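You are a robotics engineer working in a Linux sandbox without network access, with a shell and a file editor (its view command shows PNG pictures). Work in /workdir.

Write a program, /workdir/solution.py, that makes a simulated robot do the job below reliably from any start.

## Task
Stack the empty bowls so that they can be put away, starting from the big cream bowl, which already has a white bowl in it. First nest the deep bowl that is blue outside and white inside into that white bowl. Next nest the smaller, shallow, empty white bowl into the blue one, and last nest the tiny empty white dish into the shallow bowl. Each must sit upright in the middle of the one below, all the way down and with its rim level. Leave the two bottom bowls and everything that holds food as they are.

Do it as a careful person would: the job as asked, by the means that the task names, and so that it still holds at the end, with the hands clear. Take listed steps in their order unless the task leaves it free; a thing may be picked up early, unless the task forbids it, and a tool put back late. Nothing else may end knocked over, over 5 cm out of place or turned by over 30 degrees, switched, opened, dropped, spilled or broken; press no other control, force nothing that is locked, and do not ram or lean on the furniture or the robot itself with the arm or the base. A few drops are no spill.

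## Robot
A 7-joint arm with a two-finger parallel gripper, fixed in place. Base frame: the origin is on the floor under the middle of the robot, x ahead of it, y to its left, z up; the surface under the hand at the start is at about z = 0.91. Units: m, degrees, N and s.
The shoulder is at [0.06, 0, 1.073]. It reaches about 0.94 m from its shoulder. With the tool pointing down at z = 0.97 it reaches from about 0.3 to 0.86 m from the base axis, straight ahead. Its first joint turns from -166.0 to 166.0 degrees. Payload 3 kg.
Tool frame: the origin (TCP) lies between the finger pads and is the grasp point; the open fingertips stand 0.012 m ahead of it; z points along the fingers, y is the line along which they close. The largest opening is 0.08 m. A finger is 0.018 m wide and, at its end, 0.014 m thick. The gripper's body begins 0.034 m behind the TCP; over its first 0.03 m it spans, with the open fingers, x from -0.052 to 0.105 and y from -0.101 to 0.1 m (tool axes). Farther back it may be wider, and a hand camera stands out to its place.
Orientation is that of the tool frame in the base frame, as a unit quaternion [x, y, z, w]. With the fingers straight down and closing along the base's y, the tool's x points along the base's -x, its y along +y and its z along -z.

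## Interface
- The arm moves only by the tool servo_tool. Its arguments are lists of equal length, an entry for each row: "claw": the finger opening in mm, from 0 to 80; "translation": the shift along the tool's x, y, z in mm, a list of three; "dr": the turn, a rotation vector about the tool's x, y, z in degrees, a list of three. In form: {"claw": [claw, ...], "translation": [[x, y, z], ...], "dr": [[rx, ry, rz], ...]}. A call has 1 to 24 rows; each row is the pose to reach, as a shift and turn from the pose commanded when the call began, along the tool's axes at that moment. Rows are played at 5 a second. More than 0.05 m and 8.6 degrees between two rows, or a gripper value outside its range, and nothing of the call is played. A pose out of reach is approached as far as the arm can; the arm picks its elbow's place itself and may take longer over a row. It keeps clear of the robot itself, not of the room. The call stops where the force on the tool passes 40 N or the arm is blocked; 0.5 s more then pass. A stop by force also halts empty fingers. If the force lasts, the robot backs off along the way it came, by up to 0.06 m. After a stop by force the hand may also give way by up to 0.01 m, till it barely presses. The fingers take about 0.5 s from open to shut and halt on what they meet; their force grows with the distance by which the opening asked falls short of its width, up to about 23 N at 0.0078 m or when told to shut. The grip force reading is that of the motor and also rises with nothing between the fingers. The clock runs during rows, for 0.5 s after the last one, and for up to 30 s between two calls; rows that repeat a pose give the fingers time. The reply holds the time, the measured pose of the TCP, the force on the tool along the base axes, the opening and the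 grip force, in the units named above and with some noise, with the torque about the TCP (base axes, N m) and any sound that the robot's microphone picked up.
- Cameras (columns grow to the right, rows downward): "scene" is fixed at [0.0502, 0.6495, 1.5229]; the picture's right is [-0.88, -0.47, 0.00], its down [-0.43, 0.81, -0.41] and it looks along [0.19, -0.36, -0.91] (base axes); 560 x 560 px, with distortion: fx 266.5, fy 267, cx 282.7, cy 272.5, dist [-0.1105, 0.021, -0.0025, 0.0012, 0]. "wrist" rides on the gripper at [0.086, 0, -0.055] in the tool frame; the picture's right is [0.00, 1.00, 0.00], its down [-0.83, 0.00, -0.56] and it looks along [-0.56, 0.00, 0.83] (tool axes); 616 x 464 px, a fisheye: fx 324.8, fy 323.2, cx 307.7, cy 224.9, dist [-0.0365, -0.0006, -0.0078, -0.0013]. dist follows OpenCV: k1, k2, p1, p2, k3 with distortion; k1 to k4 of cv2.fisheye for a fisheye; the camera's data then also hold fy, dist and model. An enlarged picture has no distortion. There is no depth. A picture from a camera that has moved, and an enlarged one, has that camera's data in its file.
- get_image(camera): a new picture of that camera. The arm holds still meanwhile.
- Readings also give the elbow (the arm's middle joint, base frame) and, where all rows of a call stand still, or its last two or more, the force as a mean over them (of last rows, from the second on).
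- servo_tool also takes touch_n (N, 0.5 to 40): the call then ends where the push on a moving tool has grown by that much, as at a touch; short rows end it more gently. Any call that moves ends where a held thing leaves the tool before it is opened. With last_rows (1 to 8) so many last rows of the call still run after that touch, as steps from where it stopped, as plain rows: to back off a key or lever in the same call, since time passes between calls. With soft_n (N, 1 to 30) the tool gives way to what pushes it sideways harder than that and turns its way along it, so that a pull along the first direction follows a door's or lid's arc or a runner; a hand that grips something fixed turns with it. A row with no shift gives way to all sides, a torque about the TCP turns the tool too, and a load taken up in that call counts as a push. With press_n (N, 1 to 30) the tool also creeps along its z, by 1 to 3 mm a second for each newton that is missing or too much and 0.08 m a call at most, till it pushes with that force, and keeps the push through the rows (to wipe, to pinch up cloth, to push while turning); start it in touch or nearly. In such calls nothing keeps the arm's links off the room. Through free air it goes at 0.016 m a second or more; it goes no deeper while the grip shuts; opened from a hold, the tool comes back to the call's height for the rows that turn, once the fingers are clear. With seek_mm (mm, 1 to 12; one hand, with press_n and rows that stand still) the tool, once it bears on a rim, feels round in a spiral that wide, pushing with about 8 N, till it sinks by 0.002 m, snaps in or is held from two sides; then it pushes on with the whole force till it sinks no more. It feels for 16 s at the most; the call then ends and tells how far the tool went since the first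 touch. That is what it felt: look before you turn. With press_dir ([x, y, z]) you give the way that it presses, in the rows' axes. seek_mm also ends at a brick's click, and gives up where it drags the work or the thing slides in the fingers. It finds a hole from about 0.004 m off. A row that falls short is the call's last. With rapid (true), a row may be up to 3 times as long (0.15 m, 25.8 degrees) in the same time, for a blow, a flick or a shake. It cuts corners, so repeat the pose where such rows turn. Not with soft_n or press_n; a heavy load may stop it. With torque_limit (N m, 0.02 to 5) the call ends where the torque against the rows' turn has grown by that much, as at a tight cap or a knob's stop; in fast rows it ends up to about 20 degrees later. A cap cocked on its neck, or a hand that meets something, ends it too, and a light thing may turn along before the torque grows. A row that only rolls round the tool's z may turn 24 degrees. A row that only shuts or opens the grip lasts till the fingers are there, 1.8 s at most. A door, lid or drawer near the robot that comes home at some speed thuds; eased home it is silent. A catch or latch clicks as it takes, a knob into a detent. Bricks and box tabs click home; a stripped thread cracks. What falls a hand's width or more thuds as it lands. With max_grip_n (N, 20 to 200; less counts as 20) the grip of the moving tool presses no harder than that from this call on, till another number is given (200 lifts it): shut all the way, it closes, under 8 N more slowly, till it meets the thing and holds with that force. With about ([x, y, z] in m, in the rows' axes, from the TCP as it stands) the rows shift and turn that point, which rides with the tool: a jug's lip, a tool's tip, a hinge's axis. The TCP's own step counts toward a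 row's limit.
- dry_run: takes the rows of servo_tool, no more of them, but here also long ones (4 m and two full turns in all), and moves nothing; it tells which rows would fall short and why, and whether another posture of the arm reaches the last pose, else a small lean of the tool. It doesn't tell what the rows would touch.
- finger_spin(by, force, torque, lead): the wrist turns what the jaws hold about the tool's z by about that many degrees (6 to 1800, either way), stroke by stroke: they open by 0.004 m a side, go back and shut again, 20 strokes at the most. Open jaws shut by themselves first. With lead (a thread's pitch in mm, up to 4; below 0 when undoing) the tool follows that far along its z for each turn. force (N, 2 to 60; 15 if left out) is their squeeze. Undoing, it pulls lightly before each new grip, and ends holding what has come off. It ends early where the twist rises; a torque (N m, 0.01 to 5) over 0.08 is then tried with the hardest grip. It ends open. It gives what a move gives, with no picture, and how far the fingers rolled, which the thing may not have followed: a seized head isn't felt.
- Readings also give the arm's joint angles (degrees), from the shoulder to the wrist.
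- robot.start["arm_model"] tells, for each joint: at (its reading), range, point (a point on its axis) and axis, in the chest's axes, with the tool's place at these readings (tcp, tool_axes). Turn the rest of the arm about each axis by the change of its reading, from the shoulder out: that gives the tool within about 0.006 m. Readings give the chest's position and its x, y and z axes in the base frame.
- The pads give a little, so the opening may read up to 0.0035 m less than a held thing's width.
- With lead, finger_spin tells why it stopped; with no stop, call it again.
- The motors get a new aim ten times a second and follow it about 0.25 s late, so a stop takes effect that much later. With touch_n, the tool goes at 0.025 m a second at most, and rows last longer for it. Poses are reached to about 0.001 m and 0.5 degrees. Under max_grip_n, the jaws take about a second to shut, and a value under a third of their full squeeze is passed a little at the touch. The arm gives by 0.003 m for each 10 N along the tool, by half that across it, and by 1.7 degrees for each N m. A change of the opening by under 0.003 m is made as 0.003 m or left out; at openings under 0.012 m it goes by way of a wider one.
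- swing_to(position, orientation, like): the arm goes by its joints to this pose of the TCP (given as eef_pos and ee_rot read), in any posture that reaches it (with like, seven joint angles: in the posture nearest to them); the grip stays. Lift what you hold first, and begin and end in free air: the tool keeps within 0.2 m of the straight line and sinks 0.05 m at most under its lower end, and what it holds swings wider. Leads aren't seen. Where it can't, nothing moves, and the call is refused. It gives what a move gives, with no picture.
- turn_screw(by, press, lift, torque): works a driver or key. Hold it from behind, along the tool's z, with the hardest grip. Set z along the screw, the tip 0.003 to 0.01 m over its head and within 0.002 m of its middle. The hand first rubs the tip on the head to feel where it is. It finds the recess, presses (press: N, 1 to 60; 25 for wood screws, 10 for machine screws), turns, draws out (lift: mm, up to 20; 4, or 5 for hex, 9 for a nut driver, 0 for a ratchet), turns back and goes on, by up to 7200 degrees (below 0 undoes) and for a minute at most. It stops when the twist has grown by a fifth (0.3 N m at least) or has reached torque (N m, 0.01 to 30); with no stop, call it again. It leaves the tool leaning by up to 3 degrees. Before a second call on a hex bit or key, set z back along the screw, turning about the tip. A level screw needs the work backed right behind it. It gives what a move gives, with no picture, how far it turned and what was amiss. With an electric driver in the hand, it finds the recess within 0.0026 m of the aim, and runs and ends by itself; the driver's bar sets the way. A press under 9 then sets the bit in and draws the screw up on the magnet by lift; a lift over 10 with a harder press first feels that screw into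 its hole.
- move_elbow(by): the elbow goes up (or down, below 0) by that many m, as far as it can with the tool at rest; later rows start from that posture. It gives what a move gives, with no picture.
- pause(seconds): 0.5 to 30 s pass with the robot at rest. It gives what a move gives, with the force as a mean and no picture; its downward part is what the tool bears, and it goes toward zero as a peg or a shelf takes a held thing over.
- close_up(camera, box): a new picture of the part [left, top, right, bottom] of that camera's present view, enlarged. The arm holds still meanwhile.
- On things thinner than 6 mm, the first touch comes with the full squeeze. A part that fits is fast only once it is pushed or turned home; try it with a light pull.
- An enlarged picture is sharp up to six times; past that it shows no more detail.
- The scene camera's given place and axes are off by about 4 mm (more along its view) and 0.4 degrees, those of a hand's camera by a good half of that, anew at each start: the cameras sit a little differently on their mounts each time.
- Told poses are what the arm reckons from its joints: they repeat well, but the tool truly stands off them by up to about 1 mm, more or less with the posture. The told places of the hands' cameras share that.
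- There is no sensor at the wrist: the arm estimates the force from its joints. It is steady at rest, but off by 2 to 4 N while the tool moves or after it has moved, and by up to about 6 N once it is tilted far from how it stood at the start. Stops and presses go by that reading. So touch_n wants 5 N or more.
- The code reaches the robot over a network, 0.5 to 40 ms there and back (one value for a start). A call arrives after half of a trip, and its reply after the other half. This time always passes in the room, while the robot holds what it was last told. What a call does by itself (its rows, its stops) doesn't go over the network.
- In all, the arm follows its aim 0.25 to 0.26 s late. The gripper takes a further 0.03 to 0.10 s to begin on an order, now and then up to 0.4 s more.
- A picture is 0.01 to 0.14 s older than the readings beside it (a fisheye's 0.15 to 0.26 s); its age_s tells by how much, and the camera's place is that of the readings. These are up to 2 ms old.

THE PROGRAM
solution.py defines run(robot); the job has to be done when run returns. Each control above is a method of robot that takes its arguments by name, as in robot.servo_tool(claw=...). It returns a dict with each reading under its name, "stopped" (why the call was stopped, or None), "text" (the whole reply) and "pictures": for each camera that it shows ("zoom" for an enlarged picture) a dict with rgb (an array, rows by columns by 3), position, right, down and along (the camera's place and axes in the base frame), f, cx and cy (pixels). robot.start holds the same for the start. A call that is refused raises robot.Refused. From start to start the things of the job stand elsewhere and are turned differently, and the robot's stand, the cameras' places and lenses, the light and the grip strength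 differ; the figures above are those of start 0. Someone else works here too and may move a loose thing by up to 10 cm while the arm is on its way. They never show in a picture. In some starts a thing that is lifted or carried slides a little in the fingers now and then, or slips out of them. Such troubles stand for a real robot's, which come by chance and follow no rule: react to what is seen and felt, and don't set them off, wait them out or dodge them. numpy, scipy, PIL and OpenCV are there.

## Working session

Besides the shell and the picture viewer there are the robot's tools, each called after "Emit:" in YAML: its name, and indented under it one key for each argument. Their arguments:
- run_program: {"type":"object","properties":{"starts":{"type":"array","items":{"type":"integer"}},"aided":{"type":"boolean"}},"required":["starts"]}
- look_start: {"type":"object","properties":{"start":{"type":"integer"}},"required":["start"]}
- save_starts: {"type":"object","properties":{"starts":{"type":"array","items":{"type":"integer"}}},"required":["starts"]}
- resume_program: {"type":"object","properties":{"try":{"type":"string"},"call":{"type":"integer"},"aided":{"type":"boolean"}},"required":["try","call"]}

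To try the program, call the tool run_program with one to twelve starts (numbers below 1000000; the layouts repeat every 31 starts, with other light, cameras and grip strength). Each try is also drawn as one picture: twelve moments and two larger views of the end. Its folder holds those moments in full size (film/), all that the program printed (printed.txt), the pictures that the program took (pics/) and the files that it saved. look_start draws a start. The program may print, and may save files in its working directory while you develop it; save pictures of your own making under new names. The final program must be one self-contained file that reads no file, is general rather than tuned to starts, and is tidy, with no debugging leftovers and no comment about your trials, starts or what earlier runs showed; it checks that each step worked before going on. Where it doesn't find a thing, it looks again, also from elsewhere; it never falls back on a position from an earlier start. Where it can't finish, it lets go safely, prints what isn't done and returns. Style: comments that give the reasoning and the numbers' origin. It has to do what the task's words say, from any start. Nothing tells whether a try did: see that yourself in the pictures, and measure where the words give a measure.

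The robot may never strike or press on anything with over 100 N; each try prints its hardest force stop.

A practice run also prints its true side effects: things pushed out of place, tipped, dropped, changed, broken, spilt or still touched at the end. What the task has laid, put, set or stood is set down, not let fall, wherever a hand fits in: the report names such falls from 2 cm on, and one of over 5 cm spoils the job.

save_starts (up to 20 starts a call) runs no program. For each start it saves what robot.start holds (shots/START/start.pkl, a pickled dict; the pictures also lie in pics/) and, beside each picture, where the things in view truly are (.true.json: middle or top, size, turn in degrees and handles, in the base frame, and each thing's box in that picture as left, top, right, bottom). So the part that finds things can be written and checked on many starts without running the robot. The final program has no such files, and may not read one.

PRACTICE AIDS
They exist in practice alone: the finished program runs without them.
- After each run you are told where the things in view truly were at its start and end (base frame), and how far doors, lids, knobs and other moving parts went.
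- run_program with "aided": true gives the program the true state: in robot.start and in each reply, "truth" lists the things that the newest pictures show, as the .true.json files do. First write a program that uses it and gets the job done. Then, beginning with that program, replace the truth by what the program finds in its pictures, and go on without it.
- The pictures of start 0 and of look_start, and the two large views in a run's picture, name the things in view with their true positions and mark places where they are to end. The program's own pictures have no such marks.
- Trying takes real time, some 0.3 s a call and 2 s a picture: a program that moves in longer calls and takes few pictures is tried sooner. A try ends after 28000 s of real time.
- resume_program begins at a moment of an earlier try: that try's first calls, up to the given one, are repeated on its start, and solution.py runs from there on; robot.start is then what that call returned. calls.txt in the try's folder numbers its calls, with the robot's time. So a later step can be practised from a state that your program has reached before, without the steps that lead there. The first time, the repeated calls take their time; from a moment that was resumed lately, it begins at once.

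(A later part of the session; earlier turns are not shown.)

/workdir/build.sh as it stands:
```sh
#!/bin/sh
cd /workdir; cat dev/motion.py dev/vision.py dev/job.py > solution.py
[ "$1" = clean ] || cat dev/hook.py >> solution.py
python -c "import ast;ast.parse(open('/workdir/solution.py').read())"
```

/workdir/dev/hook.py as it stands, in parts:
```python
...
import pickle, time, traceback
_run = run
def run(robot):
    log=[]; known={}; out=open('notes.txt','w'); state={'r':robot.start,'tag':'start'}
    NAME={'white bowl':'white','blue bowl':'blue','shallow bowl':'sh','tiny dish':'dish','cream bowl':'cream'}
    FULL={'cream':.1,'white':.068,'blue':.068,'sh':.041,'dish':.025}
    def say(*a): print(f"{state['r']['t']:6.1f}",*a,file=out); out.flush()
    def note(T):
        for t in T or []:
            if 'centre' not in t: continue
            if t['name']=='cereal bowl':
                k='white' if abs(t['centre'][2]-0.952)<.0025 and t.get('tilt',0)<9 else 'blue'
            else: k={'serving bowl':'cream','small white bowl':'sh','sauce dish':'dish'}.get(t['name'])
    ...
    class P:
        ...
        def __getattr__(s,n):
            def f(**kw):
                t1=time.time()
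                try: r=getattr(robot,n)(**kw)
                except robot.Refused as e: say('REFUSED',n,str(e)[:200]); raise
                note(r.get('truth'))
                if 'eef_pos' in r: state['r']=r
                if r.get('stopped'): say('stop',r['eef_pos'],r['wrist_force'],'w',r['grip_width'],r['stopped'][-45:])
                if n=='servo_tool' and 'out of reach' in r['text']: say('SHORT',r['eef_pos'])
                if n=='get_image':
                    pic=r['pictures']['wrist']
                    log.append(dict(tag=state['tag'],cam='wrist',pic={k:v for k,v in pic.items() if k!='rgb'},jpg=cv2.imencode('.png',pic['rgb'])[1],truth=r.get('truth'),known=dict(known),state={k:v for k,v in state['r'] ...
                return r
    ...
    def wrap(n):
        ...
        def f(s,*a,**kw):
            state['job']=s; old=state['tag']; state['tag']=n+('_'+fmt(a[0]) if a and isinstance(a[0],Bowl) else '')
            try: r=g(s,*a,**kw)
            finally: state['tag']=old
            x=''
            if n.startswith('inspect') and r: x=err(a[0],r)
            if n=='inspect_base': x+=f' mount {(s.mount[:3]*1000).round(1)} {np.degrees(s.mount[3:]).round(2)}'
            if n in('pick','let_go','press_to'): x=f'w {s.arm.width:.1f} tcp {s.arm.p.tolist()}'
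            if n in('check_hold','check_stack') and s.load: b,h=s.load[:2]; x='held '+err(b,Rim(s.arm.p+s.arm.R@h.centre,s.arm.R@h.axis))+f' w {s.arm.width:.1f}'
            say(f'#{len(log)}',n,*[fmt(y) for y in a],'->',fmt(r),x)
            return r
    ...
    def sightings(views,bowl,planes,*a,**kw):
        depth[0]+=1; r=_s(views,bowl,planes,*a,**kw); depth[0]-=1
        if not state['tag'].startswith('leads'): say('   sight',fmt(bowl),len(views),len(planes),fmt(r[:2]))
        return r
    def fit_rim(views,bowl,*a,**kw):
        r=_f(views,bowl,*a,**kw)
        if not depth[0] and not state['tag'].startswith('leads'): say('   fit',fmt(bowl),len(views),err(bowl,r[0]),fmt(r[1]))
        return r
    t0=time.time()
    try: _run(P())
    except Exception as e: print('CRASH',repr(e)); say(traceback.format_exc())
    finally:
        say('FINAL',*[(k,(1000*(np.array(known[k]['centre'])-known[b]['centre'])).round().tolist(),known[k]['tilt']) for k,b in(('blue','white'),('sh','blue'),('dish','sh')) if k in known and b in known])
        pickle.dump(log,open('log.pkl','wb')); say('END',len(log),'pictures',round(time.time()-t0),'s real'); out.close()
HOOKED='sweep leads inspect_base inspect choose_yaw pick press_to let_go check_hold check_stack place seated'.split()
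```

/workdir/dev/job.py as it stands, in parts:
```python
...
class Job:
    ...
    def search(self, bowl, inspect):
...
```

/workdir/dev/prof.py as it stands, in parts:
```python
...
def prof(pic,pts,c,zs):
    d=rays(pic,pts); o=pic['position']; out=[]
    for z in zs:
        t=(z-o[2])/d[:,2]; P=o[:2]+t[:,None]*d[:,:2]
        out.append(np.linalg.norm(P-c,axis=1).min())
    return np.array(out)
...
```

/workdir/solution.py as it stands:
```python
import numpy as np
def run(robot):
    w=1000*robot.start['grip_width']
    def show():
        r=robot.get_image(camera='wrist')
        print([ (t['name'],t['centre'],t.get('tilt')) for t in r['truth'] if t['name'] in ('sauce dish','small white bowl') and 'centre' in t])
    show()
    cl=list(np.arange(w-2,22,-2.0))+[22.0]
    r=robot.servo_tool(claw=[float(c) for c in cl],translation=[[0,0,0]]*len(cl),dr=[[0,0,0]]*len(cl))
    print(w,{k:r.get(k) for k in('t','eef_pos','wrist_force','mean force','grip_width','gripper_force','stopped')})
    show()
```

Emit:
resume_program:
  try: "017_start22"
  call: 121
  aided: true

```text
start 22: the program ran to its end; ended at 190 s after 3 calls; force stops 0; side effects: none; picture: runs/020_start22/film.png
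truly, at the start (base frame, m): cereal bowl middle [0.349, 0.466, 0.944], turned -173.0 degrees; rice bowl top [0.44, 0.05, 0.926], turned -90.0 degrees; small white bowl middle [0.349, 0.287, 0.931], turned 124.0 degrees; rice bowl top [0.349, 0.466, 0.918], turned -173.0 degrees; sauce dish middle [0.574, 0.244, 0.923], turned 72.0 degrees; white bowl top [0.349, 0.287, 0.916], turned 124.0 degrees; lid middle [0.516, 0.63, 1.163], turned -87.0 degrees; peeled chestnut middle [0.366, 0.589, 0.952], turned 172.0 degrees; peeled chestnut middle [0.346, 0.604, 0.963], turned 156.0 degrees; peeled chestnut middle [0.402, 0.596, 0.962], turned 163.0 degrees; peeled chestnut middle [0.383, 0.609, 0.966], turned -95.0 degrees; peeled chestnut middle [0.354, 0.627, 0.973], turned 91.0 degrees; peeled chestnut middle [0.393, 0.598, 0.944], turned -26.0 degrees; peeled chestnut middle [0.324, 0.614, 0.944], turned 96.0 degrees; serving bowl middle [0.44, 0.05, 0.96], turned -90.0 degrees; peeled chestnut middle [0.379, 0.637, 0.973], turned 171.0 degrees
truly, at the end (base frame, m): cereal bowl middle [0.439, 0.047, 0.977], turned 137.0 degrees; small white bowl middle [0.439, 0.047, 0.972], turned 87.0 degrees; rice bowl top [0.439, 0.047, 0.951], turned 137.0 degrees; sauce dish middle [0.439, 0.043, 0.97], turned -38.0 degrees; white bowl top [0.439, 0.047, 0.957], turned 87.0 degrees; serving bowl middle [0.44, 0.05, 0.96], turned -90.0 degrees; cereal bowl middle [0.44, 0.05, 0.952], turned -90.0 degrees; soy sauce bottle middle [0.55, -0.138, 1.004], turned -90.0 degrees; lid middle [0.55, -0.138, 1.093], turned -90.0 degrees; dial middle [0.65, -0.17, 0.958], turned to 0.0 degrees (shut 0.0, open 355.0); kitchen timer middle [0.65, -0.17, 0.927], turned -80.0 degrees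; goji berry dish middle [0.69, 0.225, 0.928], turned -90.0 degrees; kitchen scale middle [0.63, -0.34, 0.919], turned -90.0 degrees; star anise middle [0.645, 0.427, 0.923], turned -71.0 degrees; star anise middle [0.63, 0.444, 0.921], turned -90.0 degrees
truly, parts that move: dial turns from 0 (shut) to 355 (open) degrees: 0 at the start, 0 to 0 on the way, 0 at the end; kitchen scale tare button slides from 0 (shut) to 2 (open) mm: -0 at the start, -0 to -0 on the way, -0 at the end; cutlery drawer slides from 0 (shut) to 420 (open) mm: 0 at the start, 0 to 0 on the way, 0 at the end
[('small white bowl', [0.439, 0.047, 0.972], 0), ('sauce dish', [0.439, 0.044, 0.97], 0)]
42.6 {'t': 190.4, 'eef_pos': [0.4387, 0.0458, 0.9861], 'wrist_force': [-0.6, 0.5, -0.9], 'mean force': [-0.7, 0.68, -0.96], 'grip_width': 0.0211, 'gripper_force': 0.1, 'stopped': None}
[('small white bowl', [0.439, 0.047, 0.972], 0), ('sauce dish', [0.439, 0.043, 0.97], 0)]
```

Emit:
resume_program:
  try: "017_start4"
  call: 128
  aided: true

```text
start 4: the program ran to its end; ended at 220 s after 3 calls; force stops 0; side effects: none; picture: runs/021_start4/film.png
truly, at the start (base frame, m): cereal bowl middle [0.042, 0.54, 0.944], turned -64.0 degrees; rice bowl top [0.346, 0.417, 0.926], turned -45.0 degrees; small white bowl middle [0.135, 0.746, 0.931], turned -45.0 degrees; rice bowl top [0.042, 0.54, 0.918], turned -64.0 degrees; sauce dish middle [0.218, 0.598, 0.923], turned -16.0 degrees; white bowl top [0.135, 0.746, 0.916], turned -45.0 degrees; spring onion piece middle [-0.343, 0.559, 0.954], turned 22.0 degrees; spring onion piece middle [-0.358, 0.558, 0.955], turned 28.0 degrees; ginger slice middle [-0.375, 0.544, 0.952], turned -45.0 degrees; garlic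 clove middle [-0.398, 0.53, 0.954], turned -114.0 degrees; spring onion piece middle [-0.377, 0.564, 0.956], turned -164.0 degrees; clay pot middle [-0.389, 0.601, 0.993], turned -45.0 degrees; front right burner knob middle [-0.248, 0.477, 0.866], turned to 180.0 degrees (shut 0.0, open 270.0); spring onion piece middle [-0.43, 0.542, 0.959], turned 140.0 degrees; ginger slice middle [-0.443, 0.529, 0.963], turned -56.0 degrees; rear right burner knob middle [-0.331, 0.394, 0.866], turned to 0.0 degrees (shut 0.0, open 270.0)
truly, at the end (base frame, m): cereal bowl middle [0.346, 0.414, 0.977], turned -44.0 degrees; small white bowl middle [0.346, 0.415, 0.972], turned -74.0 degrees; rice bowl top [0.346, 0.414, 0.951], turned -44.0 degrees; sauce dish middle [0.346, 0.414, 0.97], turned 75.0 degrees; white bowl top [0.346, 0.415, 0.957], turned -74.0 degrees; serving bowl middle [0.346, 0.417, 0.96], turned -45.0 degrees; cereal bowl middle [0.346, 0.417, 0.952], turned -45.0 degrees; soy sauce bottle middle [0.557, 0.362, 1.004], turned -45.0 degrees; lid middle [0.557, 0.362, 1.093], turned -45.0 degrees; dial middle [0.65, 0.41, 0.958], turned to 0.0 degrees (shut 0.0, open 355.0); kitchen timer middle [0.65, 0.41, 0.927], turned -35.0 degrees; goji berry dish middle [0.399, 0.718, 0.928], turned -45.0 degrees; star anise middle [0.224, 0.829, 0.923], turned -26.0 degrees; kitchen scale middle [0.756, 0.276, 0.919], turned -45.0 degrees; star anise middle [0.202, 0.83, 0.921], turned -45.0 degrees
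truly, parts that move: front right burner knob turns from 0 (shut) to 270 (open) degrees: 180 at the start, 180 to 180 on the way, 180 at the end; rear right burner knob turns from 0 (shut) to 270 (open) degrees: 0 at the start, 0 to 0 on the way, 0 at the end; dial turns from 0 (shut) to 355 (open) degrees: 0 at the start, 0 to 0 on the way, 0 at the end; kitchen scale tare button slides from 0 (shut) to 2 (open) mm: -0 at the start, -0 to -0 on the way, -0 at the end; cutlery drawer slides from 0 (shut) to 420 (open) mm: 0 at the start, 0 to 0 on the way, 0 at the end
[('small white bowl', [0.346, 0.415, 0.972], 1), ('sauce dish', [0.346, 0.414, 0.971], 0)]
37.400000000000006 {'t': 220.2, 'eef_pos': [0.3459, 0.4141, 0.9854], 'wrist_force': [1.9, 0.2, 0.4], 'mean force': [1.84, 0.2, 0.36], 'grip_width': 0.022, 'gripper_force': 0.2, 'stopped': None}
[('small white bowl', [0.346, 0.415, 0.972], 1), ('sauce dish', [0.346, 0.414, 0.97], 1)]
```

```bash
cd /workdir; for d in runs/017_start*; do echo $d; grep -E "inspect_base|check_stack  blue" $d/notes.txt | sed -E 's/.*(err \[[^]]*\]).*(mount.*|w .*)/   \1 \2/' | tr '\n' ' '; echo; done; echo; grep -h -E " inspect (blue|sh|dish)" runs/01[3467]*/notes.txt | python -c "
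import sys,re,collections
import numpy as np
D=collections.defaultdict(list)
for l in sys.stdin:
    m=re.search(r'inspect (\w+) .*-> Rim.*\) \[(.*?)\] tilt ([\d.]+) err \[(.*?)\] true tilt (\d+)',l)
    if m:
        z=float(m[2].split(',')[2]); nested=z>{'blue':1.0,'sh':.98,'dish':.97}[m[1]]
        D[m[1],nested].append([float(m[3]),*map(float,m[4].split(','))])
for k,v in D.items():
    v=np.array(v); print(k,len(v),'tilt max',v[:,0].max(),'xy rms',np.sqrt((v[:,1:3]**2).sum(1).mean()).round(1),'max',np.hypot(v[:,1],v[:,2]).max().round(1),'z',v[:,3].min(),v[:,3].max())
"; grep -h "sight" runs/01[3467]*/notes.txt | sed -E 's/.*sight ([a-z]+) 3 1 \[\[Rim\([^)]*\),([0-9.]+)\](,\[Rim\([^)]*\),([0-9.]+))?.*/\1 \2 \4/' | awk '{if(!($1 in mn)||$2<mn[$1])mn[$1]=$2; if($3>mx[$1])mx[$1]=$3} END{for(k in mn)print k,mn[k],mx[k]}'
```

```text
runs/017_start2
   err [0.4, -0.4, 0.1] mount [-0.4 -0.6  5.6] [0.27 0.01 0.02]    err [1.5, 2.9, 1.2] w 4.0 
runs/017_start22
   err [-0.7, -1.2, 0.1] mount [1.5 0.2 5.1] [0.35 0.08 0.01]    err [-0.8, 1.4, 5.2] w 3.1 
runs/017_start26
   err [-0.4, -1.2, 0.0] mount [-0.6  1.7  3.9] [ 0.04 -0.1  -0.05]    err [0.5, -0.9, 0.1] w 4.8 
runs/017_start3
   err [0.0, -0.6, -0.0] mount [ 0.1  0.  -0.9] [0.12 0.02 0.01]    err [-0.6, -1.8, 0.3] w 4.0 
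runs/017_start4
   err [0.4, 0.1, -0.0] mount [ 2.7  1.1 -0. ] [ 0.13  0.09 -0.02]    err [1.9, 1.4, 0.8] w 3.6 
runs/017_start5
   err [1.3, -0.0, 0.0] mount [0.4 1.7 3.2] [-0.02  0.09  0.04]    err [-0.7, -1.8, 0.3] w 3.5 
runs/017_start6
   err [0.6, 0.0, 0.0] mount [1.1 0.7 3.5] [ 0.12 -0.01 -0.04]    err [-0.2, 1.2, -0.2] w 4.8 
runs/017_start7
   err [-0.5, 0.3, 0.0] mount [0.5 0.2 4.1] [ 0.38 -0.09 -0.08]    err [-0.5, -1.0, 0.4] w 4.4 

('blue', False) 13 tilt max 0.0 xy rms 1.1 max 2.3 z -1.5 0.0
('blue', True) 12 tilt max 1.0 xy rms 1.0 max 1.8 z -1.1 0.1
('sh', False) 14 tilt max 0.1 xy rms 1.9 max 3.7 z -0.5 0.8
('sh', True) 11 tilt max 1.4 xy rms 1.2 max 1.7 z -1.2 -0.4
('dish', False) 11 tilt max 0.0 xy rms 1.7 max 2.4 z -0.5 -0.1
('dish', True) 12 tilt max 2.7 xy rms 1.1 max 2.1 z -1.2 1.4
115.6 sight blue
43.6 sight blue
252.8 sight dish
182.4 sight sh
65.5 sight blue
dish 0.65 0.28
109.7 sight sh
89.4 sight blue
126.1 sight sh
195.4 sight dish
117.1 sight blue
white 0.63 0.24
157.7 sight sh
95.1 sight sh
62.1 sight blue
166.0 sight dish
127.4 sight sh
sh 0.55 0.31
blue 0.68 0.21
212.1 sight dish
```

```bash
cd /workdir && mkdir -p old && cp dev/motion.py dev/vision.py dev/job.py dev/hook.py old/ && cat > dev/motion.py <<'E'
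"""Nest the blue bowl, the shallow bowl and the tiny dish into the white bowl in the cream one.

Each bowl is found by its rim, a circle of known size, in the wrist camera's pictures. It is
looked at again as the hand comes down, gripped, carried to the stack and set down by feel. Its
seat is then measured from three sides, and it is set anew unless it sits level in the middle.

Lengths are in m, angles in degrees and finger openings in mm. A pose is a place p and a rotation
matrix R. Sizes of bowls are measured from pictures; those of the robot are from its description.
"""
from collections import Counter, namedtuple

import cv2
import numpy as np
from scipy.ndimage import gaussian_filter1d
from scipy.optimize import least_squares
from scipy.spatial.transform import Rotation as Rot

# ---------------------------------------------------------------------------------- the arm

SHOULDER = np.array([0.06, 0.0])
UP = np.array([0.0, 0.0, 1.0])
FINGERS_DOWN = Rot.from_matrix(np.diag([-1.0, 1.0, -1.0]))


def bearing(p):
    return np.degrees(np.arctan2(p[1] - SHOULDER[1], p[0] - SHOULDER[0]))


def reach(p):
    return np.linalg.norm(p[:2] - SHOULDER)


def polar(angle, radius, z):
    """The place at this bearing and reach from the shoulder."""
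    a = np.radians(angle)
    return np.array([SHOULDER[0] + radius * np.cos(a), SHOULDER[1] + radius * np.sin(a), z])


def attitude(yaw, roll=0.0, pitch=0.0):
    """Fingers down, turned about the vertical and then leant about the tool's x and y."""
    lean = Rot.from_rotvec([roll, pitch, 0.0], degrees=True)
    return (Rot.from_euler("z", yaw, degrees=True) * FINGERS_DOWN * lean).as_matrix()


def angles(p, R):
    """Inverse of attitude(). The last joint's range is centred on a yaw 45 degrees past the
    bearing; counting from there keeps a blend of two yaws away from the joint's stops."""
    q = (FINGERS_DOWN.inv() * Rot.from_matrix(R)).as_quat()
    middle = bearing(p) + 45.0
    yaw = middle + (-2 * np.degrees(np.arctan2(q[2], q[3])) - middle + 180) % 360 - 180
    return np.array([yaw, *Rot.from_matrix(attitude(yaw).T @ R).as_rotvec(degrees=True)[:2]])


def waypoint(p, R):
    return np.array([bearing(p), reach(p), p[2], *angles(p, R)])


def arc(w0, w1):
    """The path round the shoulder between two waypoints, as a function of the part gone."""
    def pose_at(f):
        w = w0 + f * (w1 - w0)
        return polar(*w[:3]), attitude(*w[3:])
    return pose_at


class Arm:
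    """Moves to poses in the base frame, and keeps the newest reading."""

    def __init__(self, robot):
        self.robot, self.reading, self.claw = robot, robot.start, 80.0

    @property
    def p(self):
        return np.array(self.reading["eef_pos"], float)

    @property
    def R(self):
        return Rot.from_quat(self.reading["ee_rot"]).as_matrix()

    @property
    def width(self):
        return 1000 * self.reading["grip_width"]

    def rows(self, poses):
        p0, R0 = self.p, self.R
        return dict(claw=[self.claw] * len(poses),
                    translation=[(1000 * R0.T @ (p - p0)).tolist() for p, _ in poses],
                    dr=[Rot.from_matrix(R0.T @ R).as_rotvec(degrees=True).tolist() for _, R in poses])

    def can_follow(self, poses):
        return "fall short" not in self.robot.dry_run(**self.rows(poses))["text"]

    def follow(self, pose_at, step=0.04, **guard):
        """Play a path, easing in and out; False if the arm was stopped or fell short. No row is
        over `step` or 7.5 degrees (0.05 m and 8.6 are allowed); easing peaks at 1.5 times the mean."""
        coarse = [pose_at(f) for f in np.linspace(0, 1, 11)]
        rows = 10 * max(max(np.linalg.norm(p1 - p0) / step, np.degrees(Rot.from_matrix(R0.T @ R1).magnitude()) / 7.5)
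                        for (p0, R0), (p1, R1) in zip(coarse, coarse[1:]))
        t = np.linspace(0, 1, int(np.ceil(1.5 * rows)) + 2)[1:]
        poses = [pose_at(f) for f in t * t * (3 - 2 * t)] + [coarse[-1]]
        for part in np.array_split(np.arange(len(poses)), (len(poses) + 23) // 24):
            self.reading = self.robot.servo_tool(**self.rows([poses[i] for i in part]), **guard)
            if self.reading["stopped"] or "out of reach" in self.reading["text"]:
                return False
        return True

    def move(self, p, R=None, **how):
        """Go along a straight line."""
        p0, p1 = self.p, np.asarray(p, float)
        a0, a1 = angles(p0, self.R), angles(p1, self.R if R is None else R)
        return self.follow(lambda f: (p0 + f * (p1 - p0), attitude(*(a0 + f * (a1 - a0)))), **how)

    def swing(self, p, R):
        """Go through free air by the joints. Asking for the upright posture, with the elbow over
        the line to the hand, keeps the elbow from wandering sideways over many turns of the wrist."""
        upright = [bearing(p), 200 * (reach(p) - 0.52), 0, 100, 0, 90, bearing(p) - angles(p, R)[0]]
        try:
            self.reading = self.robot.swing_to(position=p.tolist(), like=upright,
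                                               orientation=Rot.from_matrix(R).as_quat().tolist())
        except self.robot.Refused:
            self.follow(arc(waypoint(self.p, self.R), waypoint(p, R)))

    def grip(self, claw, step=80.0):
        """Set the opening, by at most `step` mm a row."""
        n = int(np.clip(np.ceil(abs(claw - self.width) / step), 1, 24))
        self.claw = float(claw)
        self.reading = self.robot.servo_tool(claw=np.linspace(self.width, claw, n + 1)[1:].clip(0, 80).tolist(),
                                             translation=[[0, 0, 0]] * n, dr=[[0, 0, 0]] * n)

    def leave_start(self):
        """Bring the hand out over the counter. The camera mast stands to the left behind the
        shoulder and is 1.63 m high; a forearm that begins behind it has to pass over its top."""
        w0 = waypoint(self.p, self.R)
        b = min(w0[0], 70.0)
        home = [b, 0.5, 1.25, b, 0, 0]
        routes = [[w0, [w0[0], max(w0[1], 0.5), 1.25, w0[3], 0, 0], home]]
        for back, far, high in ((160, 0.55, 1.8), (175, 0.55, 1.8), (160, 0.5, 1.8), (160, 0.6, 1.84)):
            routes.append([w0, [w0[0], far, 1.28, w0[3], 0, 0], [back, 0.5, 1.32, back - 70, 0, 0],
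                           [back, 0.45, 1.55, back - 20, 0, -45], [back, 0.33, high, back, 0, -90],
                           [b, 0.33, high, b, 0, -90], [b, 0.5, 1.5, b, 0, -45], home])
        for route in routes:
            legs = [arc(np.array(begin, float), np.array(end, float)) for begin, end in zip(route, route[1:])]
            n = 24 // len(legs)
            if self.can_follow([leg(f) for leg in legs for f in np.arange(1, n + 1) / n]):
                return all(self.follow(leg) for leg in legs)
        return False


E
cat > dev/vision.py <<'E'
# ------------------------------------------------------------------------------- seeing rims

COUNTER = 0.91
# radius: of the rim's bright line; height and nested: of that line over the counter, with the bowl
# on the counter and in the stack; mix: weights of log red, green and blue that fall most at the
# rim's outer edge (white to blue for the blue bowl, warm to neutral for the cream one).
Bowl = namedtuple("Bowl", "name radius height nested mix")
GREY = (0.3, 0.35, 0.35)
CREAM = Bowl("cream bowl", 0.1235, 0.100, 0.100, (2.0, 0.0, -2.0))
WHITE = Bowl("white bowl", 0.0744, 0.067, 0.075, GREY)
BLUE = Bowl("blue bowl", 0.0730, 0.068, 0.101, (1.3, 0.2, -0.5))
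SHALLOW = Bowl("shallow bowl", 0.0605, 0.0395, 0.0805, GREY)
DISH = Bowl("tiny dish", 0.0397, 0.0235, 0.0705, GREY)
Rim = namedtuple("Rim", "centre axis")
# How far a fit may expect a rim to be off in height (m) and tilt (rad): a bowl that stands on its
# foot, the same through a camera that is not yet calibrated, and a bowl that may lie askew.
STANDING, ROUGH, LOOSE = (0.002, 0.003), (0.004, 0.01), (0.02, 0.3)


def level(spot, height):
    return Rim(np.array([spot[0], spot[1], COUNTER + height]), UP)


def apart(a, b):
    """Distance as seen from above."""
    return np.linalg.norm((a - b)[..., :2], axis=-1)


def tipping(axis):
    """The least rotation that takes the vertical to this axis."""
    return Rot.from_quat([-axis[1], axis[0], 0, 1 + axis[2]]).as_matrix()


def spokes(axis, n):
    """n unit vectors evenly round an axis."""
    a = np.linspace(0, 2 * np.pi, n, endpoint=False)
    return np.column_stack([np.cos(a), np.sin(a), 0 * a]) @ tipping(axis).T


def square(half, step):
    """A level grid of points round the origin."""
    ticks = step * np.arange(-round(half / step), round(half / step) + 1)
    x, y = np.meshgrid(ticks, ticks)
    return np.stack([x, y, 0 * x], -1)


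def shell(bowl, rim):
    """Points on a bowl's outside, with some 5 mm to spare."""
    depths = np.linspace(0, 1, 6)[:, None, None]
    radii = (bowl.radius + 0.005) * np.sqrt(1 - 0.7 * depths ** 2)
    sunk = depths * (bowl.height + 0.008) - 0.004
    return (rim.centre + spokes(rim.axis, 60) * radii - rim.axis * sunk).reshape(-1, 3)


class View:
    """A wrist picture, with the hand and its load masked out. Colours are kept as logarithms, so
    that an edge's strength depends on neither the light nor the colour cast. `mount`, shared by
    all views, is the shift and turn by which the camera sits off its told pose."""

    def __init__(self, picture, mount, p, R, width, load=None):
        self.lens, self.mount = picture, mount
        axes = np.column_stack([picture[k] for k in ("right", "down", "along")])
        self.told = np.array(picture["position"], float), Rot.from_matrix(axes).as_matrix()
        self.colour = np.log(cv2.GaussianBlur(picture["rgb"].astype(np.float32), (0, 0), 0.7) + 12)
        self.clear = np.zeros(self.colour.shape[:2], np.uint8)
        self.clear[3:-3, 3:-3] = 1

        def outline(points):
            return self.project(points)[0].astype(np.int32)
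        # The body's lower face and the two tapering fingers, in the tool frame, a little oversize.
        body = [[0.024, y, -0.034] for y in np.linspace(-0.2, 0.2, 41)] + [[-0.1, y, -0.034] for y in (0.3, 0, -0.3)]
        fingers = [[[x * half, side * (width / 2000 + y), z] for x in (-1, 1)
                    for half, thick, z in ((0.011, 0.016, 0.014), (0.014, 0.031, -0.04)) for y in (-0.003, thick)]
                   for side in (-1, 1)]
        cv2.fillPoly(self.clear, [outline(p + np.array(body) @ R.T)], 0)
        for solid in list(p + np.array(fingers) @ R.T) + ([] if load is None else [load]):
            cv2.fillConvexPoly(self.clear, cv2.convexHull(outline(solid)), 0)
        # The pale counter makes up most of a picture's brighter half, and so tells what white is.
        some = self.colour[self.clear > 0][::7]
        self.white = np.median(some[some[:, 1] >= np.median(some[:, 1])], axis=0)

    def grain(self, point):
        """A pixel's size at this point; from close by, the lip's roundness is the limit instead."""
        return max(np.linalg.norm(point - self.told[0]) / self.lens["f"], 0.0007)

    def pose(self):
        origin, axes = self.told
        return origin + axes @ self.mount[:3], axes @ Rot.from_rotvec(self.mount[3:]).as_matrix()

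    def project(self, points):
        """Pixels by OpenCV's fisheye model, and which points lie within the lens's field."""
        origin, axes = self.pose()
        x, y, z = np.moveaxis(((points - origin) @ axes).astype(np.float32), -1, 0)
        r = np.hypot(x, y) + 1e-9
        off_axis = np.arctan2(r, z)
        s = off_axis * np.polyval([*self.lens["dist"][::-1], 1], np.minimum(off_axis, 1.3) ** 2) / r
        pixels = np.stack([self.lens["f"] * x * s + self.lens["cx"], self.lens["fy"] * y * s + self.lens["cy"]], -1)
        return pixels.astype(np.float32), off_axis < 1.02

    def sample(self, points):
        """The colours at a grid of points, and which of them are in sight."""
        pixels, ahead = self.project(points)
        seen = ahead & (cv2.remap(self.clear, pixels, None, cv2.INTER_NEAREST) > 0)
        return cv2.remap(self.colour, pixels, None, cv2.INTER_LINEAR), seen


def falls(view, bowl, rim, offsets):
    """Points along spokes across a supposed rim, at offsets a quarter pixel apart, and by how much
    the picture darkens outwards there, per pixel."""
    points = rim.centre + spokes(rim.axis, 120)[:, None] * (bowl.radius + offsets)[:, None]
    colour, seen = view.sample(points)
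    smooth = gaussian_filter1d(colour @ bowl.mix, 0.8, axis=0, mode="wrap")
    seen = seen.all(1)
    return points[seen], -4 * gaussian_filter1d(smooth, 2, axis=1, order=1)[seen]


def edge_rays(view, bowl, rim, window):
    """Rays, in the camera's axes, to each spoke's best edge within `window` of the supposed rim.
    A fall of under 1.2 % a pixel is taken for the camera's grain."""
    grain = view.grain(rim.centre)
    window = max(window, 2 * grain)
    offsets = np.arange(-2 * grain - window, 2 * grain + window, grain / 4)
    points, fall = falls(view, bowl, rim, offsets)
    peak = (fall >= np.roll(fall, 1, 1)) & (fall > np.roll(fall, -1, 1)) & (np.abs(offsets) <= window)
    merit = peak * fall * np.exp(-0.5 * (offsets / window) ** 2)
    good = np.flatnonzero(merit.max(1) > 0.012)
    origin, axes = view.pose()
    return (points[good, merit[good].argmax(1)] - origin) @ axes


def misses(view, rays, bowl, rim):
    """By how many pixels the rays pass the rim."""
    origin, axes = view.pose()
    rays = rays @ axes.T
    hits = origin + rays * ((rim.centre - origin) @ rim.axis / (rays @ rim.axis))[:, None] - rim.centre
    r = np.linalg.norm(hits, axis=1)
    slant = np.einsum("ij,ij->i", rays, hits) / r / (rays @ rim.axis)
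    return (r - bowl.radius) / np.hypot(1, slant) / view.grain(rim.centre)


def support(views, bowl, rim):
    """The share of the rim whose edge outdoes all others within 5 pixels. With edges at random it
    is about 0.25, on a real rim 0.55 or more. An arc of under 135 degrees counts for less."""
    scores, px = [], np.arange(-5, 5.1, 0.25)
    for view in views:
        fall = falls(view, bowl, rim, px * view.grain(rim.centre))[1].clip(0)
        on, off = fall[:, np.abs(px) <= 0.75].max(1), fall[:, np.abs(px) >= 2].max(1)
        scores += list(on ** 2 / (on ** 2 + off ** 2 + 0.015 ** 2))
    return np.sum(scores) / max(len(scores), 45 * len(views))


def fit_rim(views, bowl, guess, doubt=STANDING, calibrate=False):
    """Fit the rim to the edges in ever narrower windows; gives the rim and its support. With
    `calibrate` the camera's mount is fitted too, within its stated error of 2.5 mm and 0.25 degrees."""
    sigma = np.array([0.02, 0.02, doubt[0], doubt[1], doubt[1]] + calibrate * ([0.0025] * 3 + [0.0045] * 3))
    x = np.zeros(len(sigma))

    def model(x):
        if calibrate:
            views[0].mount[:] = x[5:]
        return Rim(guess.centre + x[:3], Rot.from_rotvec([x[3], x[4], 0]).apply(guess.axis))

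    def residuals(x):
        # Cauchy's loss ignores stray edges; neighbouring spokes err alike, so nine count as one.
        rim = model(x)
        miss = np.concatenate([misses(view, rays, bowl, rim) for view, rays in zip(views, edges)])
        return np.r_[np.sign(miss) * np.sqrt(np.log1p((miss / 0.7) ** 2)) / 3, x / sigma]
    for window in calibrate * [0.008] + [0.005, 0.0025, 0.0]:
        edges = [edge_rays(view, bowl, model(x), window) for view in views]
        if sum(map(len, edges)) < 25:
            break
        x = least_squares(residuals, x, x_scale=np.minimum(sigma, 0.003), xtol=1e-3, ftol=1e-4).x
    return model(x), support(views, bowl, model(x))


def looks_empty(views, bowl, rim):
    """Food is tinted or dark; an empty bowl is white inside, if up to 60 % darker in its shade."""
    inside = rim.centre + spokes(rim.axis, 24)[:, None] * np.linspace(0.2, 0.8, 7)[:, None] * bowl.radius
    colour = np.concatenate([c[seen] - view.white for view in views for c, seen in [view.sample(inside)]])
    tint = np.hypot(colour[:, 0] - colour[:, 1], colour[:, 2] - colour[:, 1])
    return np.sum((tint < 0.22) & (colour[:, 1] > -0.9)) > 0.8 * len(colour)


def ring_peaks(views, bowl, plane, half):
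    """Likely rims in a plane, within `half` of its centre, with their votes. Redrawn on that plane,
    a rim is a circle of known radius, and each edge votes for the centre that it faces. Three
    harmonics of its direction make the vote sharp; its strength saturates, as white on white is faint."""
    step = min(0.0025, bowl.radius / 23)
    grid = plane.centre + square(half + bowl.radius, step) @ tipping(plane.axis).T
    x, y, _ = np.moveaxis(square(bowl.radius + 4 * step, step), -1, 0)
    ring = np.exp(-0.5 * ((np.hypot(x, y) - bowl.radius) / step) ** 2)
    ring /= ring.sum()
    waves = [(n, wave) for n in (1, 2, 3) for wave in (np.cos, np.sin)]
    edges, seen_by = 0, 0
    for view in views:
        colour, seen = view.sample(grid)
        seen = cv2.erode(seen.astype(np.float32), np.ones((5, 5)))
        image = cv2.GaussianBlur(colour @ np.float32(bowl.mix), (0, 0), 0.7)
        gx, gy = (cv2.Sobel(image, -1, *d, scale=1 / 8) for d in ((1, 0), (0, 1)))
        size, slope = np.hypot(gx, gy), np.arctan2(gy, gx)
        edges = edges + seen * size / (size + 0.006) * np.array([wave(n * slope) for n, wave in waves])
        seen_by = seen_by + seen

    def around(image, kernel):
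        return cv2.filter2D(image, -1, kernel.astype(np.float32), borderType=cv2.BORDER_CONSTANT)
    votes = sum(around(e, ring * wave(n * np.arctan2(-y, -x))) for e, (n, wave) in zip(edges, waves))
    votes /= 3 * (around(seen_by, ring) + 0.3 * len(views))
    peaks = (votes == cv2.dilate(votes, np.ones((9, 9)))) & (votes > 0.15)
    return [(Rim(spot, plane.axis), vote) for spot, vote in zip(grid[peaks], votes[peaks])]


def sightings(views, bowl, planes, half, doubt=STANDING, wanted=lambda rim: True):
    """The six likeliest empty bowls of this kind, fitted: (rim, support), the best first."""
    peaks = sorted((peak for plane in planes for peak in ring_peaks(views, bowl, plane, half)), key=lambda p: -p[1])
    likely = (rim for rim, _ in peaks if wanted(rim) and looks_empty(views, bowl, rim))
    fits = [fit_rim(views, bowl, rim, doubt) for _, rim in zip(range(6), likely)]
    return sorted((fit for fit in fits if wanted(fit[0])), key=lambda fit: -fit[1])


def raised_points(views, centre):
    """Points on whatever stands over 2 cm high round a place, by stereo: each patch of the first
    view gets the height at which it clearly matches all the other views best."""
    first, others = views[0], views[1:]
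    origin = first.pose()[0]
    floor = level(centre + 0.2 * (centre - origin), 0).centre + square(0.4, 0.0025)
    heights = np.arange(COUNTER, COUNTER + 0.2, 0.005)
    total = np.ones(3, np.float32)

    def at(z):
        return origin + (floor - origin) * (origin[2] - z) / (origin[2] - COUNTER)

    def patches(view, points):
        colour, seen = view.sample(points)
        mean = cv2.blur(colour, (7, 7))
        spread = (cv2.blur(colour ** 2, (7, 7)) - mean ** 2) @ total + 0.03 ** 2  # blank patches match nothing
        return colour, mean, spread, cv2.erode(seen.astype(np.uint8), np.ones((7, 7)))

    def likeness(view, z):
        b, mean_b, spread_b, seen_b = patches(view, at(z))
        return (cv2.blur(a * b, (7, 7)) - mean_a * mean_b) @ total / np.sqrt(spread_a * spread_b) * seen_a * seen_b
    a, mean_a, spread_a, seen_a = patches(first, floor)
    match = np.array([np.min([likeness(view, z) for view in others], axis=0) for z in heights])
    z = heights[match.argmax(0)]
    rival = np.where(np.abs(heights[:, None, None] - z) > 0.02, match, 0).max(0)
    sure = (match.max(0) > 0.6) & (match.max(0) > rival + 0.15)
    agree = np.abs(cv2.medianBlur(np.float32(z * sure), 5) - z) < 0.008
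    return at(z[..., None])[sure & agree & (z > COUNTER + 0.02)]


E
cat > dev/job.py <<'E'
# ----------------------------------------------------------------------------------- the job

ORDER = (BLUE, SHALLOW, DISH)
BELOW = {BLUE: WHITE, SHALLOW: BLUE, DISH: SHALLOW}
CAMERA = np.array([0.086, 0.0, -0.055])  # in the tool frame
TIPS = 0.012                             # the fingertips' lead on the TCP
CLEAR_Z = COUNTER + 0.30                 # over the tallest things, bottles of 0.26 m
# The gripper's body and its narrower camera bracket, as boxes in the tool frame.
HAND_BOXES = np.array([[[-0.052, -0.101, -0.3], [0.035, 0.101, -0.034]],
                       [[0.035, -0.04, -0.3], [0.105, 0.04, -0.034]]])
# Rows of five pictures, 30 degrees apart, that cover the counter: first bearing, reach, z, pitch.
SWEEPS = [(85, 0.55, 1.32, 10), (100, 0.45, 1.24, 15), (92, 0.62, 1.24, 0)]

# The blue bowl is wider than the jaws and is pinched by its wall, with the hand rolled to the wall's
# slope; nested, 25 mm of that wall stand clear of the white bowl. The other two sink below the blue
# rim, where no finger fits round them, so the fingers are spread inside them. The depths keep the
# gripper's body some 7 mm over the blue rim.
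# offset: of the grip from the bowl's axis; depth: of the tips under the rim; enter, hold, leave:
# openings; widths: what the opening reads on a good hold (a 3 mm wall, or the bore less two fingers).
Grip = namedtuple("Grip", "offset roll depth enter hold leave widths")
GRIPS = {BLUE: Grip(0.0735, 18, 0.019, 30, 0, 16, (1.5, 14)),
         SHALLOW: Grip(0.0, 0, 0.0185, 55, 80, 55, (65, 78.5)),
         DISH: Grip(0.0, 0, 0.0095, 22, 80, 22, (29, 48))}
# A held bowl: its rim in the tool frame, and the pose of the hand that took it.
Load = namedtuple("Load", "bowl rim origin")


class GiveUp(Exception):
    """The job can't be finished; says why."""


def grasp_pose(bowl, rim, yaw):
    grip, T = GRIPS[bowl], tipping(rim.axis)
    R = T @ attitude(yaw, grip.roll)
    return rim.centre + T @ attitude(yaw)[:, 1] * grip.offset + R[:, 2] * (grip.depth - TIPS), R


def carry_z(bowl):
    """The TCP's height at which the bowl's foot passes 25 mm over the stack."""
    return COUNTER + BLUE.nested + 0.025 + bowl.height - GRIPS[bowl].depth + TIPS


def crowding(points, p, R):
    """How many points the hand would hit; those within a finger's width or so count in part."""
    local = ((points - p) @ R)[:, None]
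    gap = np.linalg.norm(local - np.clip(local, HAND_BOXES[:, 0], HAND_BOXES[:, 1]), axis=-1).min(1)
    return np.exp(-gap / 0.012).sum()


class Job:
    def __init__(self, robot):
        self.robot, self.arm = robot, Arm(robot)
        self.mount = np.zeros(6)    # see View
        self.overview = []          # views of the whole counter
        self.clutter = {}           # points on the things round each bowl
        self.last_seen = {}         # where to look first for a bowl
        self.stack = {}             # the rims of the white bowl and of those found seated in it
        self.times_set = Counter()
        self.load = None

    # Looking.

    def snap(self):
        picture = self.robot.get_image(camera="wrist")["pictures"]["wrist"]
        load = shell(self.load.bowl, self.held_rim()) if self.load else None
        return View(picture, self.mount, self.arm.p, self.arm.R, self.arm.width, load)

    def rise(self):
        """Go up to the clear height, drawing in to what the arm reaches up there."""
        arm, p = self.arm, self.arm.p
        if p[2] < CLEAR_Z - 0.02:
            arm.move(polar(bearing(p), min(reach(p), 0.74), max(p[2], COUNTER + 0.17)))
            arm.move(polar(bearing(p), min(reach(p), 0.60), CLEAR_Z), attitude(angles(p, arm.R)[0]))

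    def look_from(self, p, R):
        self.rise()
        if self.arm.claw < 80:
            self.arm.grip(80)  # open fingers hide the least
        self.arm.swing(p, R)
        return self.snap()

    def sweep(self, first, radius, z, pitch):
        self.overview = [self.look_from(polar(b, radius, z), attitude(b, 0, pitch)) for b in first - 30.0 * np.arange(5)]

    def fan(self, spot):
        """Three views side by side, 7 cm apart and 0.38 m up, which suits stereo."""
        b, r = bearing(spot), np.clip(reach(spot) - 0.1, 0.35, 0.48)
        R = attitude(b, 0, np.clip(30 - np.degrees(np.arctan2(reach(spot) - r, 0.34)), -5, 10))
        left, middle, right = (self.look_from(polar(b, r + out, COUNTER + 0.38) + side * R[:, 1] - R @ CAMERA, R)
                               for out, side in ((0.02, 0.07), (-0.04, 0.0), (0.02, -0.07)))
        return [middle, left, right]

    def ring(self, spot):
        """Three views from all round, in which the errors that each makes in the tilt cancel."""
        turns = [-60, 60, 180]
        if angles(self.arm.p, self.arm.R)[0] - bearing(self.arm.p) > 60:
            turns.reverse()
        poses = [attitude(bearing(spot) + turn) for turn in turns]
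        return [self.look_from(np.array([*spot[:2], CLEAR_Z]) + 0.04 * R[:, 0], R) for R in poses]

    def in_stack(self, spot):
        return bool(self.stack) and apart(spot, self.stack[WHITE].centre) < CREAM.radius

    def leads(self, bowl):
        """Where the overview seems to show the bowl; places on which views agree come first."""
        found = []
        for view in self.overview:
            origin, axes = view.pose()
            plane = level(origin + 0.4 * axes[:, 2], bowl.nested if bowl is WHITE else bowl.height)
            for rim, score in sightings([view], bowl, [plane], 0.4, ROUGH, lambda rim: not self.in_stack(rim.centre)):
                if bowl is WHITE:  # only the cream rim round it tells it from the blue bowl, and is fainter
                    score = min(score, 0.15 + fit_rim([view], CREAM, level(rim.centre, CREAM.height), ROUGH)[1])
                if score > 0.45 and reach(rim.centre) < 0.86:
                    found.append((rim.centre, score - 0.4))
        return sorted((spot for spot, _ in found),
                      key=lambda spot: -sum(weight for other, weight in found if apart(spot, other) < 0.02))

    def search(self, bowl, inspect):
        """Inspect the bowl's last place and then the leads, with new overviews while none holds."""
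        spots = [self.last_seen[bowl]] if bowl in self.last_seen else []
        for sweep in ([None] if self.overview else []) + SWEEPS:
            if sweep:
                self.sweep(*sweep)
            tried = []
            for _ in range(3):
                spots = spots or [s for s in self.leads(bowl) if all(apart(s, t) > 0.04 for t in tried)][:1]
                if not spots:
                    break
                tried.append(spots.pop())
                rim = inspect(bowl, tried[-1])
                if rim:
                    return rim
        raise GiveUp(f"the {bowl.name} is nowhere to be seen with its open side up")

    def inspect_base(self, bowl, spot):
        """Measure the white bowl in the cream one. Its rim stands level at a known height, so views
        of it from all round and from close by calibrate the camera as well."""
        views = self.fan(spot)
        for rim, score in sightings(views, bowl, [level(spot, bowl.nested)], 0.12, ROUGH)[:2]:
            if score > 0.45 and fit_rim(views, CREAM, level(rim.centre, CREAM.height), ROUGH)[1] > 0.3:
                around = self.ring(rim.centre)
                self.arm.move([*self.arm.p[:2], COUNTER + 0.19])
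                around.append(self.snap())
                rim, score = fit_rim(around, bowl, level(rim.centre, bowl.nested), (0.0003, 0.002), calibrate=True)
                if score > 0.6:
                    points = raised_points(views, rim.centre)
                    self.clutter[bowl] = points[apart(points, rim.centre) > CREAM.radius + 0.02]
                    return rim
                self.mount[:] = 0
        self.overview.append(views[-1])
        return None

    def find(self, views, bowl, spot):
        """The bowl's rim within 0.12 m of a place (someone may have moved it by 0.1), or None. It is
        sought upright first, then tipped and raised; with so many more guesses, the bar is higher."""
        def possible(rim):  # the white bowl is as wide as the blue one, but lies deeper
            return not self.in_stack(rim.centre) or rim.centre[2] > COUNTER + bowl.nested - 0.012
        nested = self.in_stack(spot)
        upright = level(spot, bowl.nested if nested else bowl.height)
        askew = [Rim(upright.centre + dz * UP, np.cos(tip) * UP + np.sin(tip) * side)
                 for tip, n in ((0, 1), (np.radians(18), 6), (np.radians(36), 12))
                 for side in spokes(UP, n) for dz in np.arange(-0.012, 0.05, 0.012)]
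        for planes, doubt, bar in (([upright], LOOSE if nested else STANDING, 0.46), (askew, LOOSE, 0.5)):
            for rim, score in sightings(views, bowl, planes, 0.12, doubt, possible)[:1]:
                if score > bar and min(support([view], bowl, rim) for view in views) > 0.3:
                    return level(rim.centre, bowl.height) if doubt is STANDING else rim
        return None

    def inspect(self, bowl, spot):
        """Measure a bowl at about this place, and what stands round it; None if it isn't there."""
        nested = self.in_stack(spot)
        views = self.ring(self.stack[WHITE].centre) if nested else self.fan(spot)
        rim = self.find(views, bowl, spot)
        if nested:
            self.recheck(views)
        if not rim:
            self.overview.append(views[-1])
        elif not self.in_stack(rim.centre):
            # The cream bowl is too plain for stereo, so its known shape is added, as densely.
            points = raised_points(views, rim.centre)
            cream = shell(CREAM, level(self.stack[WHITE].centre, CREAM.height)).repeat(4, 0)
            self.clutter[bowl] = np.r_[points[apart(points, rim.centre) > bowl.radius + 0.015], cream]
        elif nested:
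            self.clutter[bowl] = self.clutter[WHITE]
        else:
            return self.inspect(bowl, rim.centre)
        return rim

    def misfit(self, bowl, rim):
        """How badly a bowl sits; 1 is 5 mm off the middle, 4 mm too high, or a rim that rises 3.5 mm
        to one side. Each is about three times what the views can tell."""
        return max(apart(rim.centre, self.stack[BELOW[bowl]].centre) / 0.005,
                   (rim.centre[2] - COUNTER - bowl.nested) / 0.004,
                   bowl.radius * np.hypot(*rim.axis[:2]) / 0.0035)

    def recheck(self, views):
        """A seated bowl that has since been knocked is to be done again, and so are those in it."""
        knocked = False
        for bowl in ORDER:
            if bowl in self.stack:
                rim = self.find(views, bowl, self.stack[bowl].centre)
                knocked = knocked or bool(rim and self.misfit(bowl, rim) > 2)
                if knocked:
                    del self.stack[bowl]
                elif rim:
                    self.stack[bowl] = rim

    def stack_shift(self, bowl):
        """How far the stack has been moved, as seen past the held bowl; None if it isn't seen."""
        view, top = self.snap(), WHITE if bowl is BLUE else BLUE
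        known = self.stack[top]
        seen, score = fit_rim([view], top, known)
        if score > 0.45 and apart(seen.centre, known.centre) < 0.004:
            return np.zeros(3)
        for seen, score in sightings([view], top, [known], 0.12)[:1]:
            if score > 0.55:
                return (seen.centre - known.centre) * [1, 1, 0]
        return None

    # Handling.

    def choose_yaw(self, bowl, rim, points, liked):
        """The reachable yaw that best keeps the hand off its neighbours; else the one nearest to
        `liked`, which counts from the bearing. The last joint allows -110 to 200 from there."""
        turns = np.arange(-110, 201, 10.0)
        yaws = bearing(rim.centre) + turns
        costs = [crowding(points, *grasp_pose(bowl, rim, yaw)) for yaw in yaws] + ((turns - liked) / 25) ** 2
        for yaw in yaws[np.argsort(costs)]:
            p, R = grasp_pose(bowl, rim, yaw)
            way = arc(waypoint(self.arm.p, self.arm.R), waypoint(np.array([*p[:2], carry_z(bowl)]), R))
            if self.arm.can_follow([way(f) for f in np.arange(1, 7) / 6] + [(p, R)]):
                return yaw
        raise GiveUp(f"the hand can't reach the place for the {bowl.name}")

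    def held_rim(self):
        return Rim(self.arm.p + self.arm.R @ self.load.rim.centre, self.arm.R @ self.load.rim.axis)

    def notice_slip(self):
        """The load is gone if the robot says so, or if the fingers have run to their stop."""
        arm = self.arm
        if self.load and ("left the tool" in (arm.reading["stopped"] or "") or abs(arm.width - arm.claw) < 1.0):
            self.last_seen[self.load.bowl] = self.held_rim().centre
            self.load = None

    def carry(self, p, R, step):
        """Move with the load; False if it slipped out or the way was blocked."""
        arrived = self.arm.move(p, R, step=step)
        self.notice_slip()
        return arrived and bool(self.load)

    def feel_to(self, p, R, slack):
        """Creep on till a touch; True if that ends within `slack` of p. 5 N, the least that the arm
        can feel, is also reached by noise, so a stop counts only if another push gets no farther."""
        arm, load = self.arm, self.load
        for _ in range(6):
            before = arm.p
            arm.move(p, R, step=0.005, touch_n=5)
            self.notice_slip()
            if np.linalg.norm(arm.p - p) < slack:
                return True
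            if np.linalg.norm(arm.p - before) < 0.002 or self.load is not load:
                break
        return False

    def let_go(self, bowl):
        """Spread fingers are wedged in their bowl, and flick it aside unless they come off slowly."""
        arm = self.arm
        arm.grip(GRIPS[bowl].leave, step=80.0 if bowl is BLUE else 2.0)
        self.load = None
        arm.move(arm.p - 0.05 * arm.R[:, 2], step=0.012)

    def pick(self, bowl, rim):
        """Grip the bowl; False if it has been moved, the hand is held up or the grip misses."""
        arm, grip = self.arm, GRIPS[bowl]
        self.last_seen[bowl] = rim.centre
        yaw = self.choose_yaw(bowl, rim, self.clutter[bowl], 30 if bowl is BLUE else 0)
        p, R = grasp_pose(bowl, rim, yaw)
        arm.swing(polar(bearing(p), min(reach(p), 0.6), CLEAR_Z), R)
        arm.claw = float(grip.enter)
        hover = p - 0.11 * R[:, 2]
        arm.move(hover, R)
        # Look from there and again with the tips 25 mm over the rim, and correct the aim each time.
        for ahead in (grip.depth + 0.025, 0.0):
            seen, score = fit_rim([self.snap()], bowl, rim)
            if score < 0.35 or np.linalg.norm(seen.centre - rim.centre) > 0.005:
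                break
            rim = Rim(np.array([*seen.centre[:2], rim.centre[2]]), rim.axis)
            p, R = grasp_pose(bowl, rim, yaw)
            arm.move(p + R[:, 2] * ((arm.p - p) @ R[:, 2]), R)
            if not self.feel_to(p - ahead * R[:, 2], R, 0.003):
                break
        else:
            arm.grip(grip.hold)
            if grip.widths[0] < arm.width < grip.widths[1]:
                self.load = Load(bowl, Rim(R.T @ (rim.centre - p), R.T @ rim.axis), (p, R))
                return True
            self.let_go(bowl)
        arm.move(hover, R, step=0.02)
        return False

    def lift(self):
        """Straight up to the carrying height, slowly till the bowl is free."""
        arm, z = self.arm, carry_z(self.load.bowl)
        return arm.p[2] > z - 0.005 or (self.carry(arm.p + 0.025 * UP, arm.R, 0.012)
                                        and self.carry([*arm.p[:2], max(z, arm.p[2])], arm.R, 0.025))

    def set_down(self, p, R, slack):
        """Lower the load to this pose of the hand, and let go once it is felt to stand, unless that
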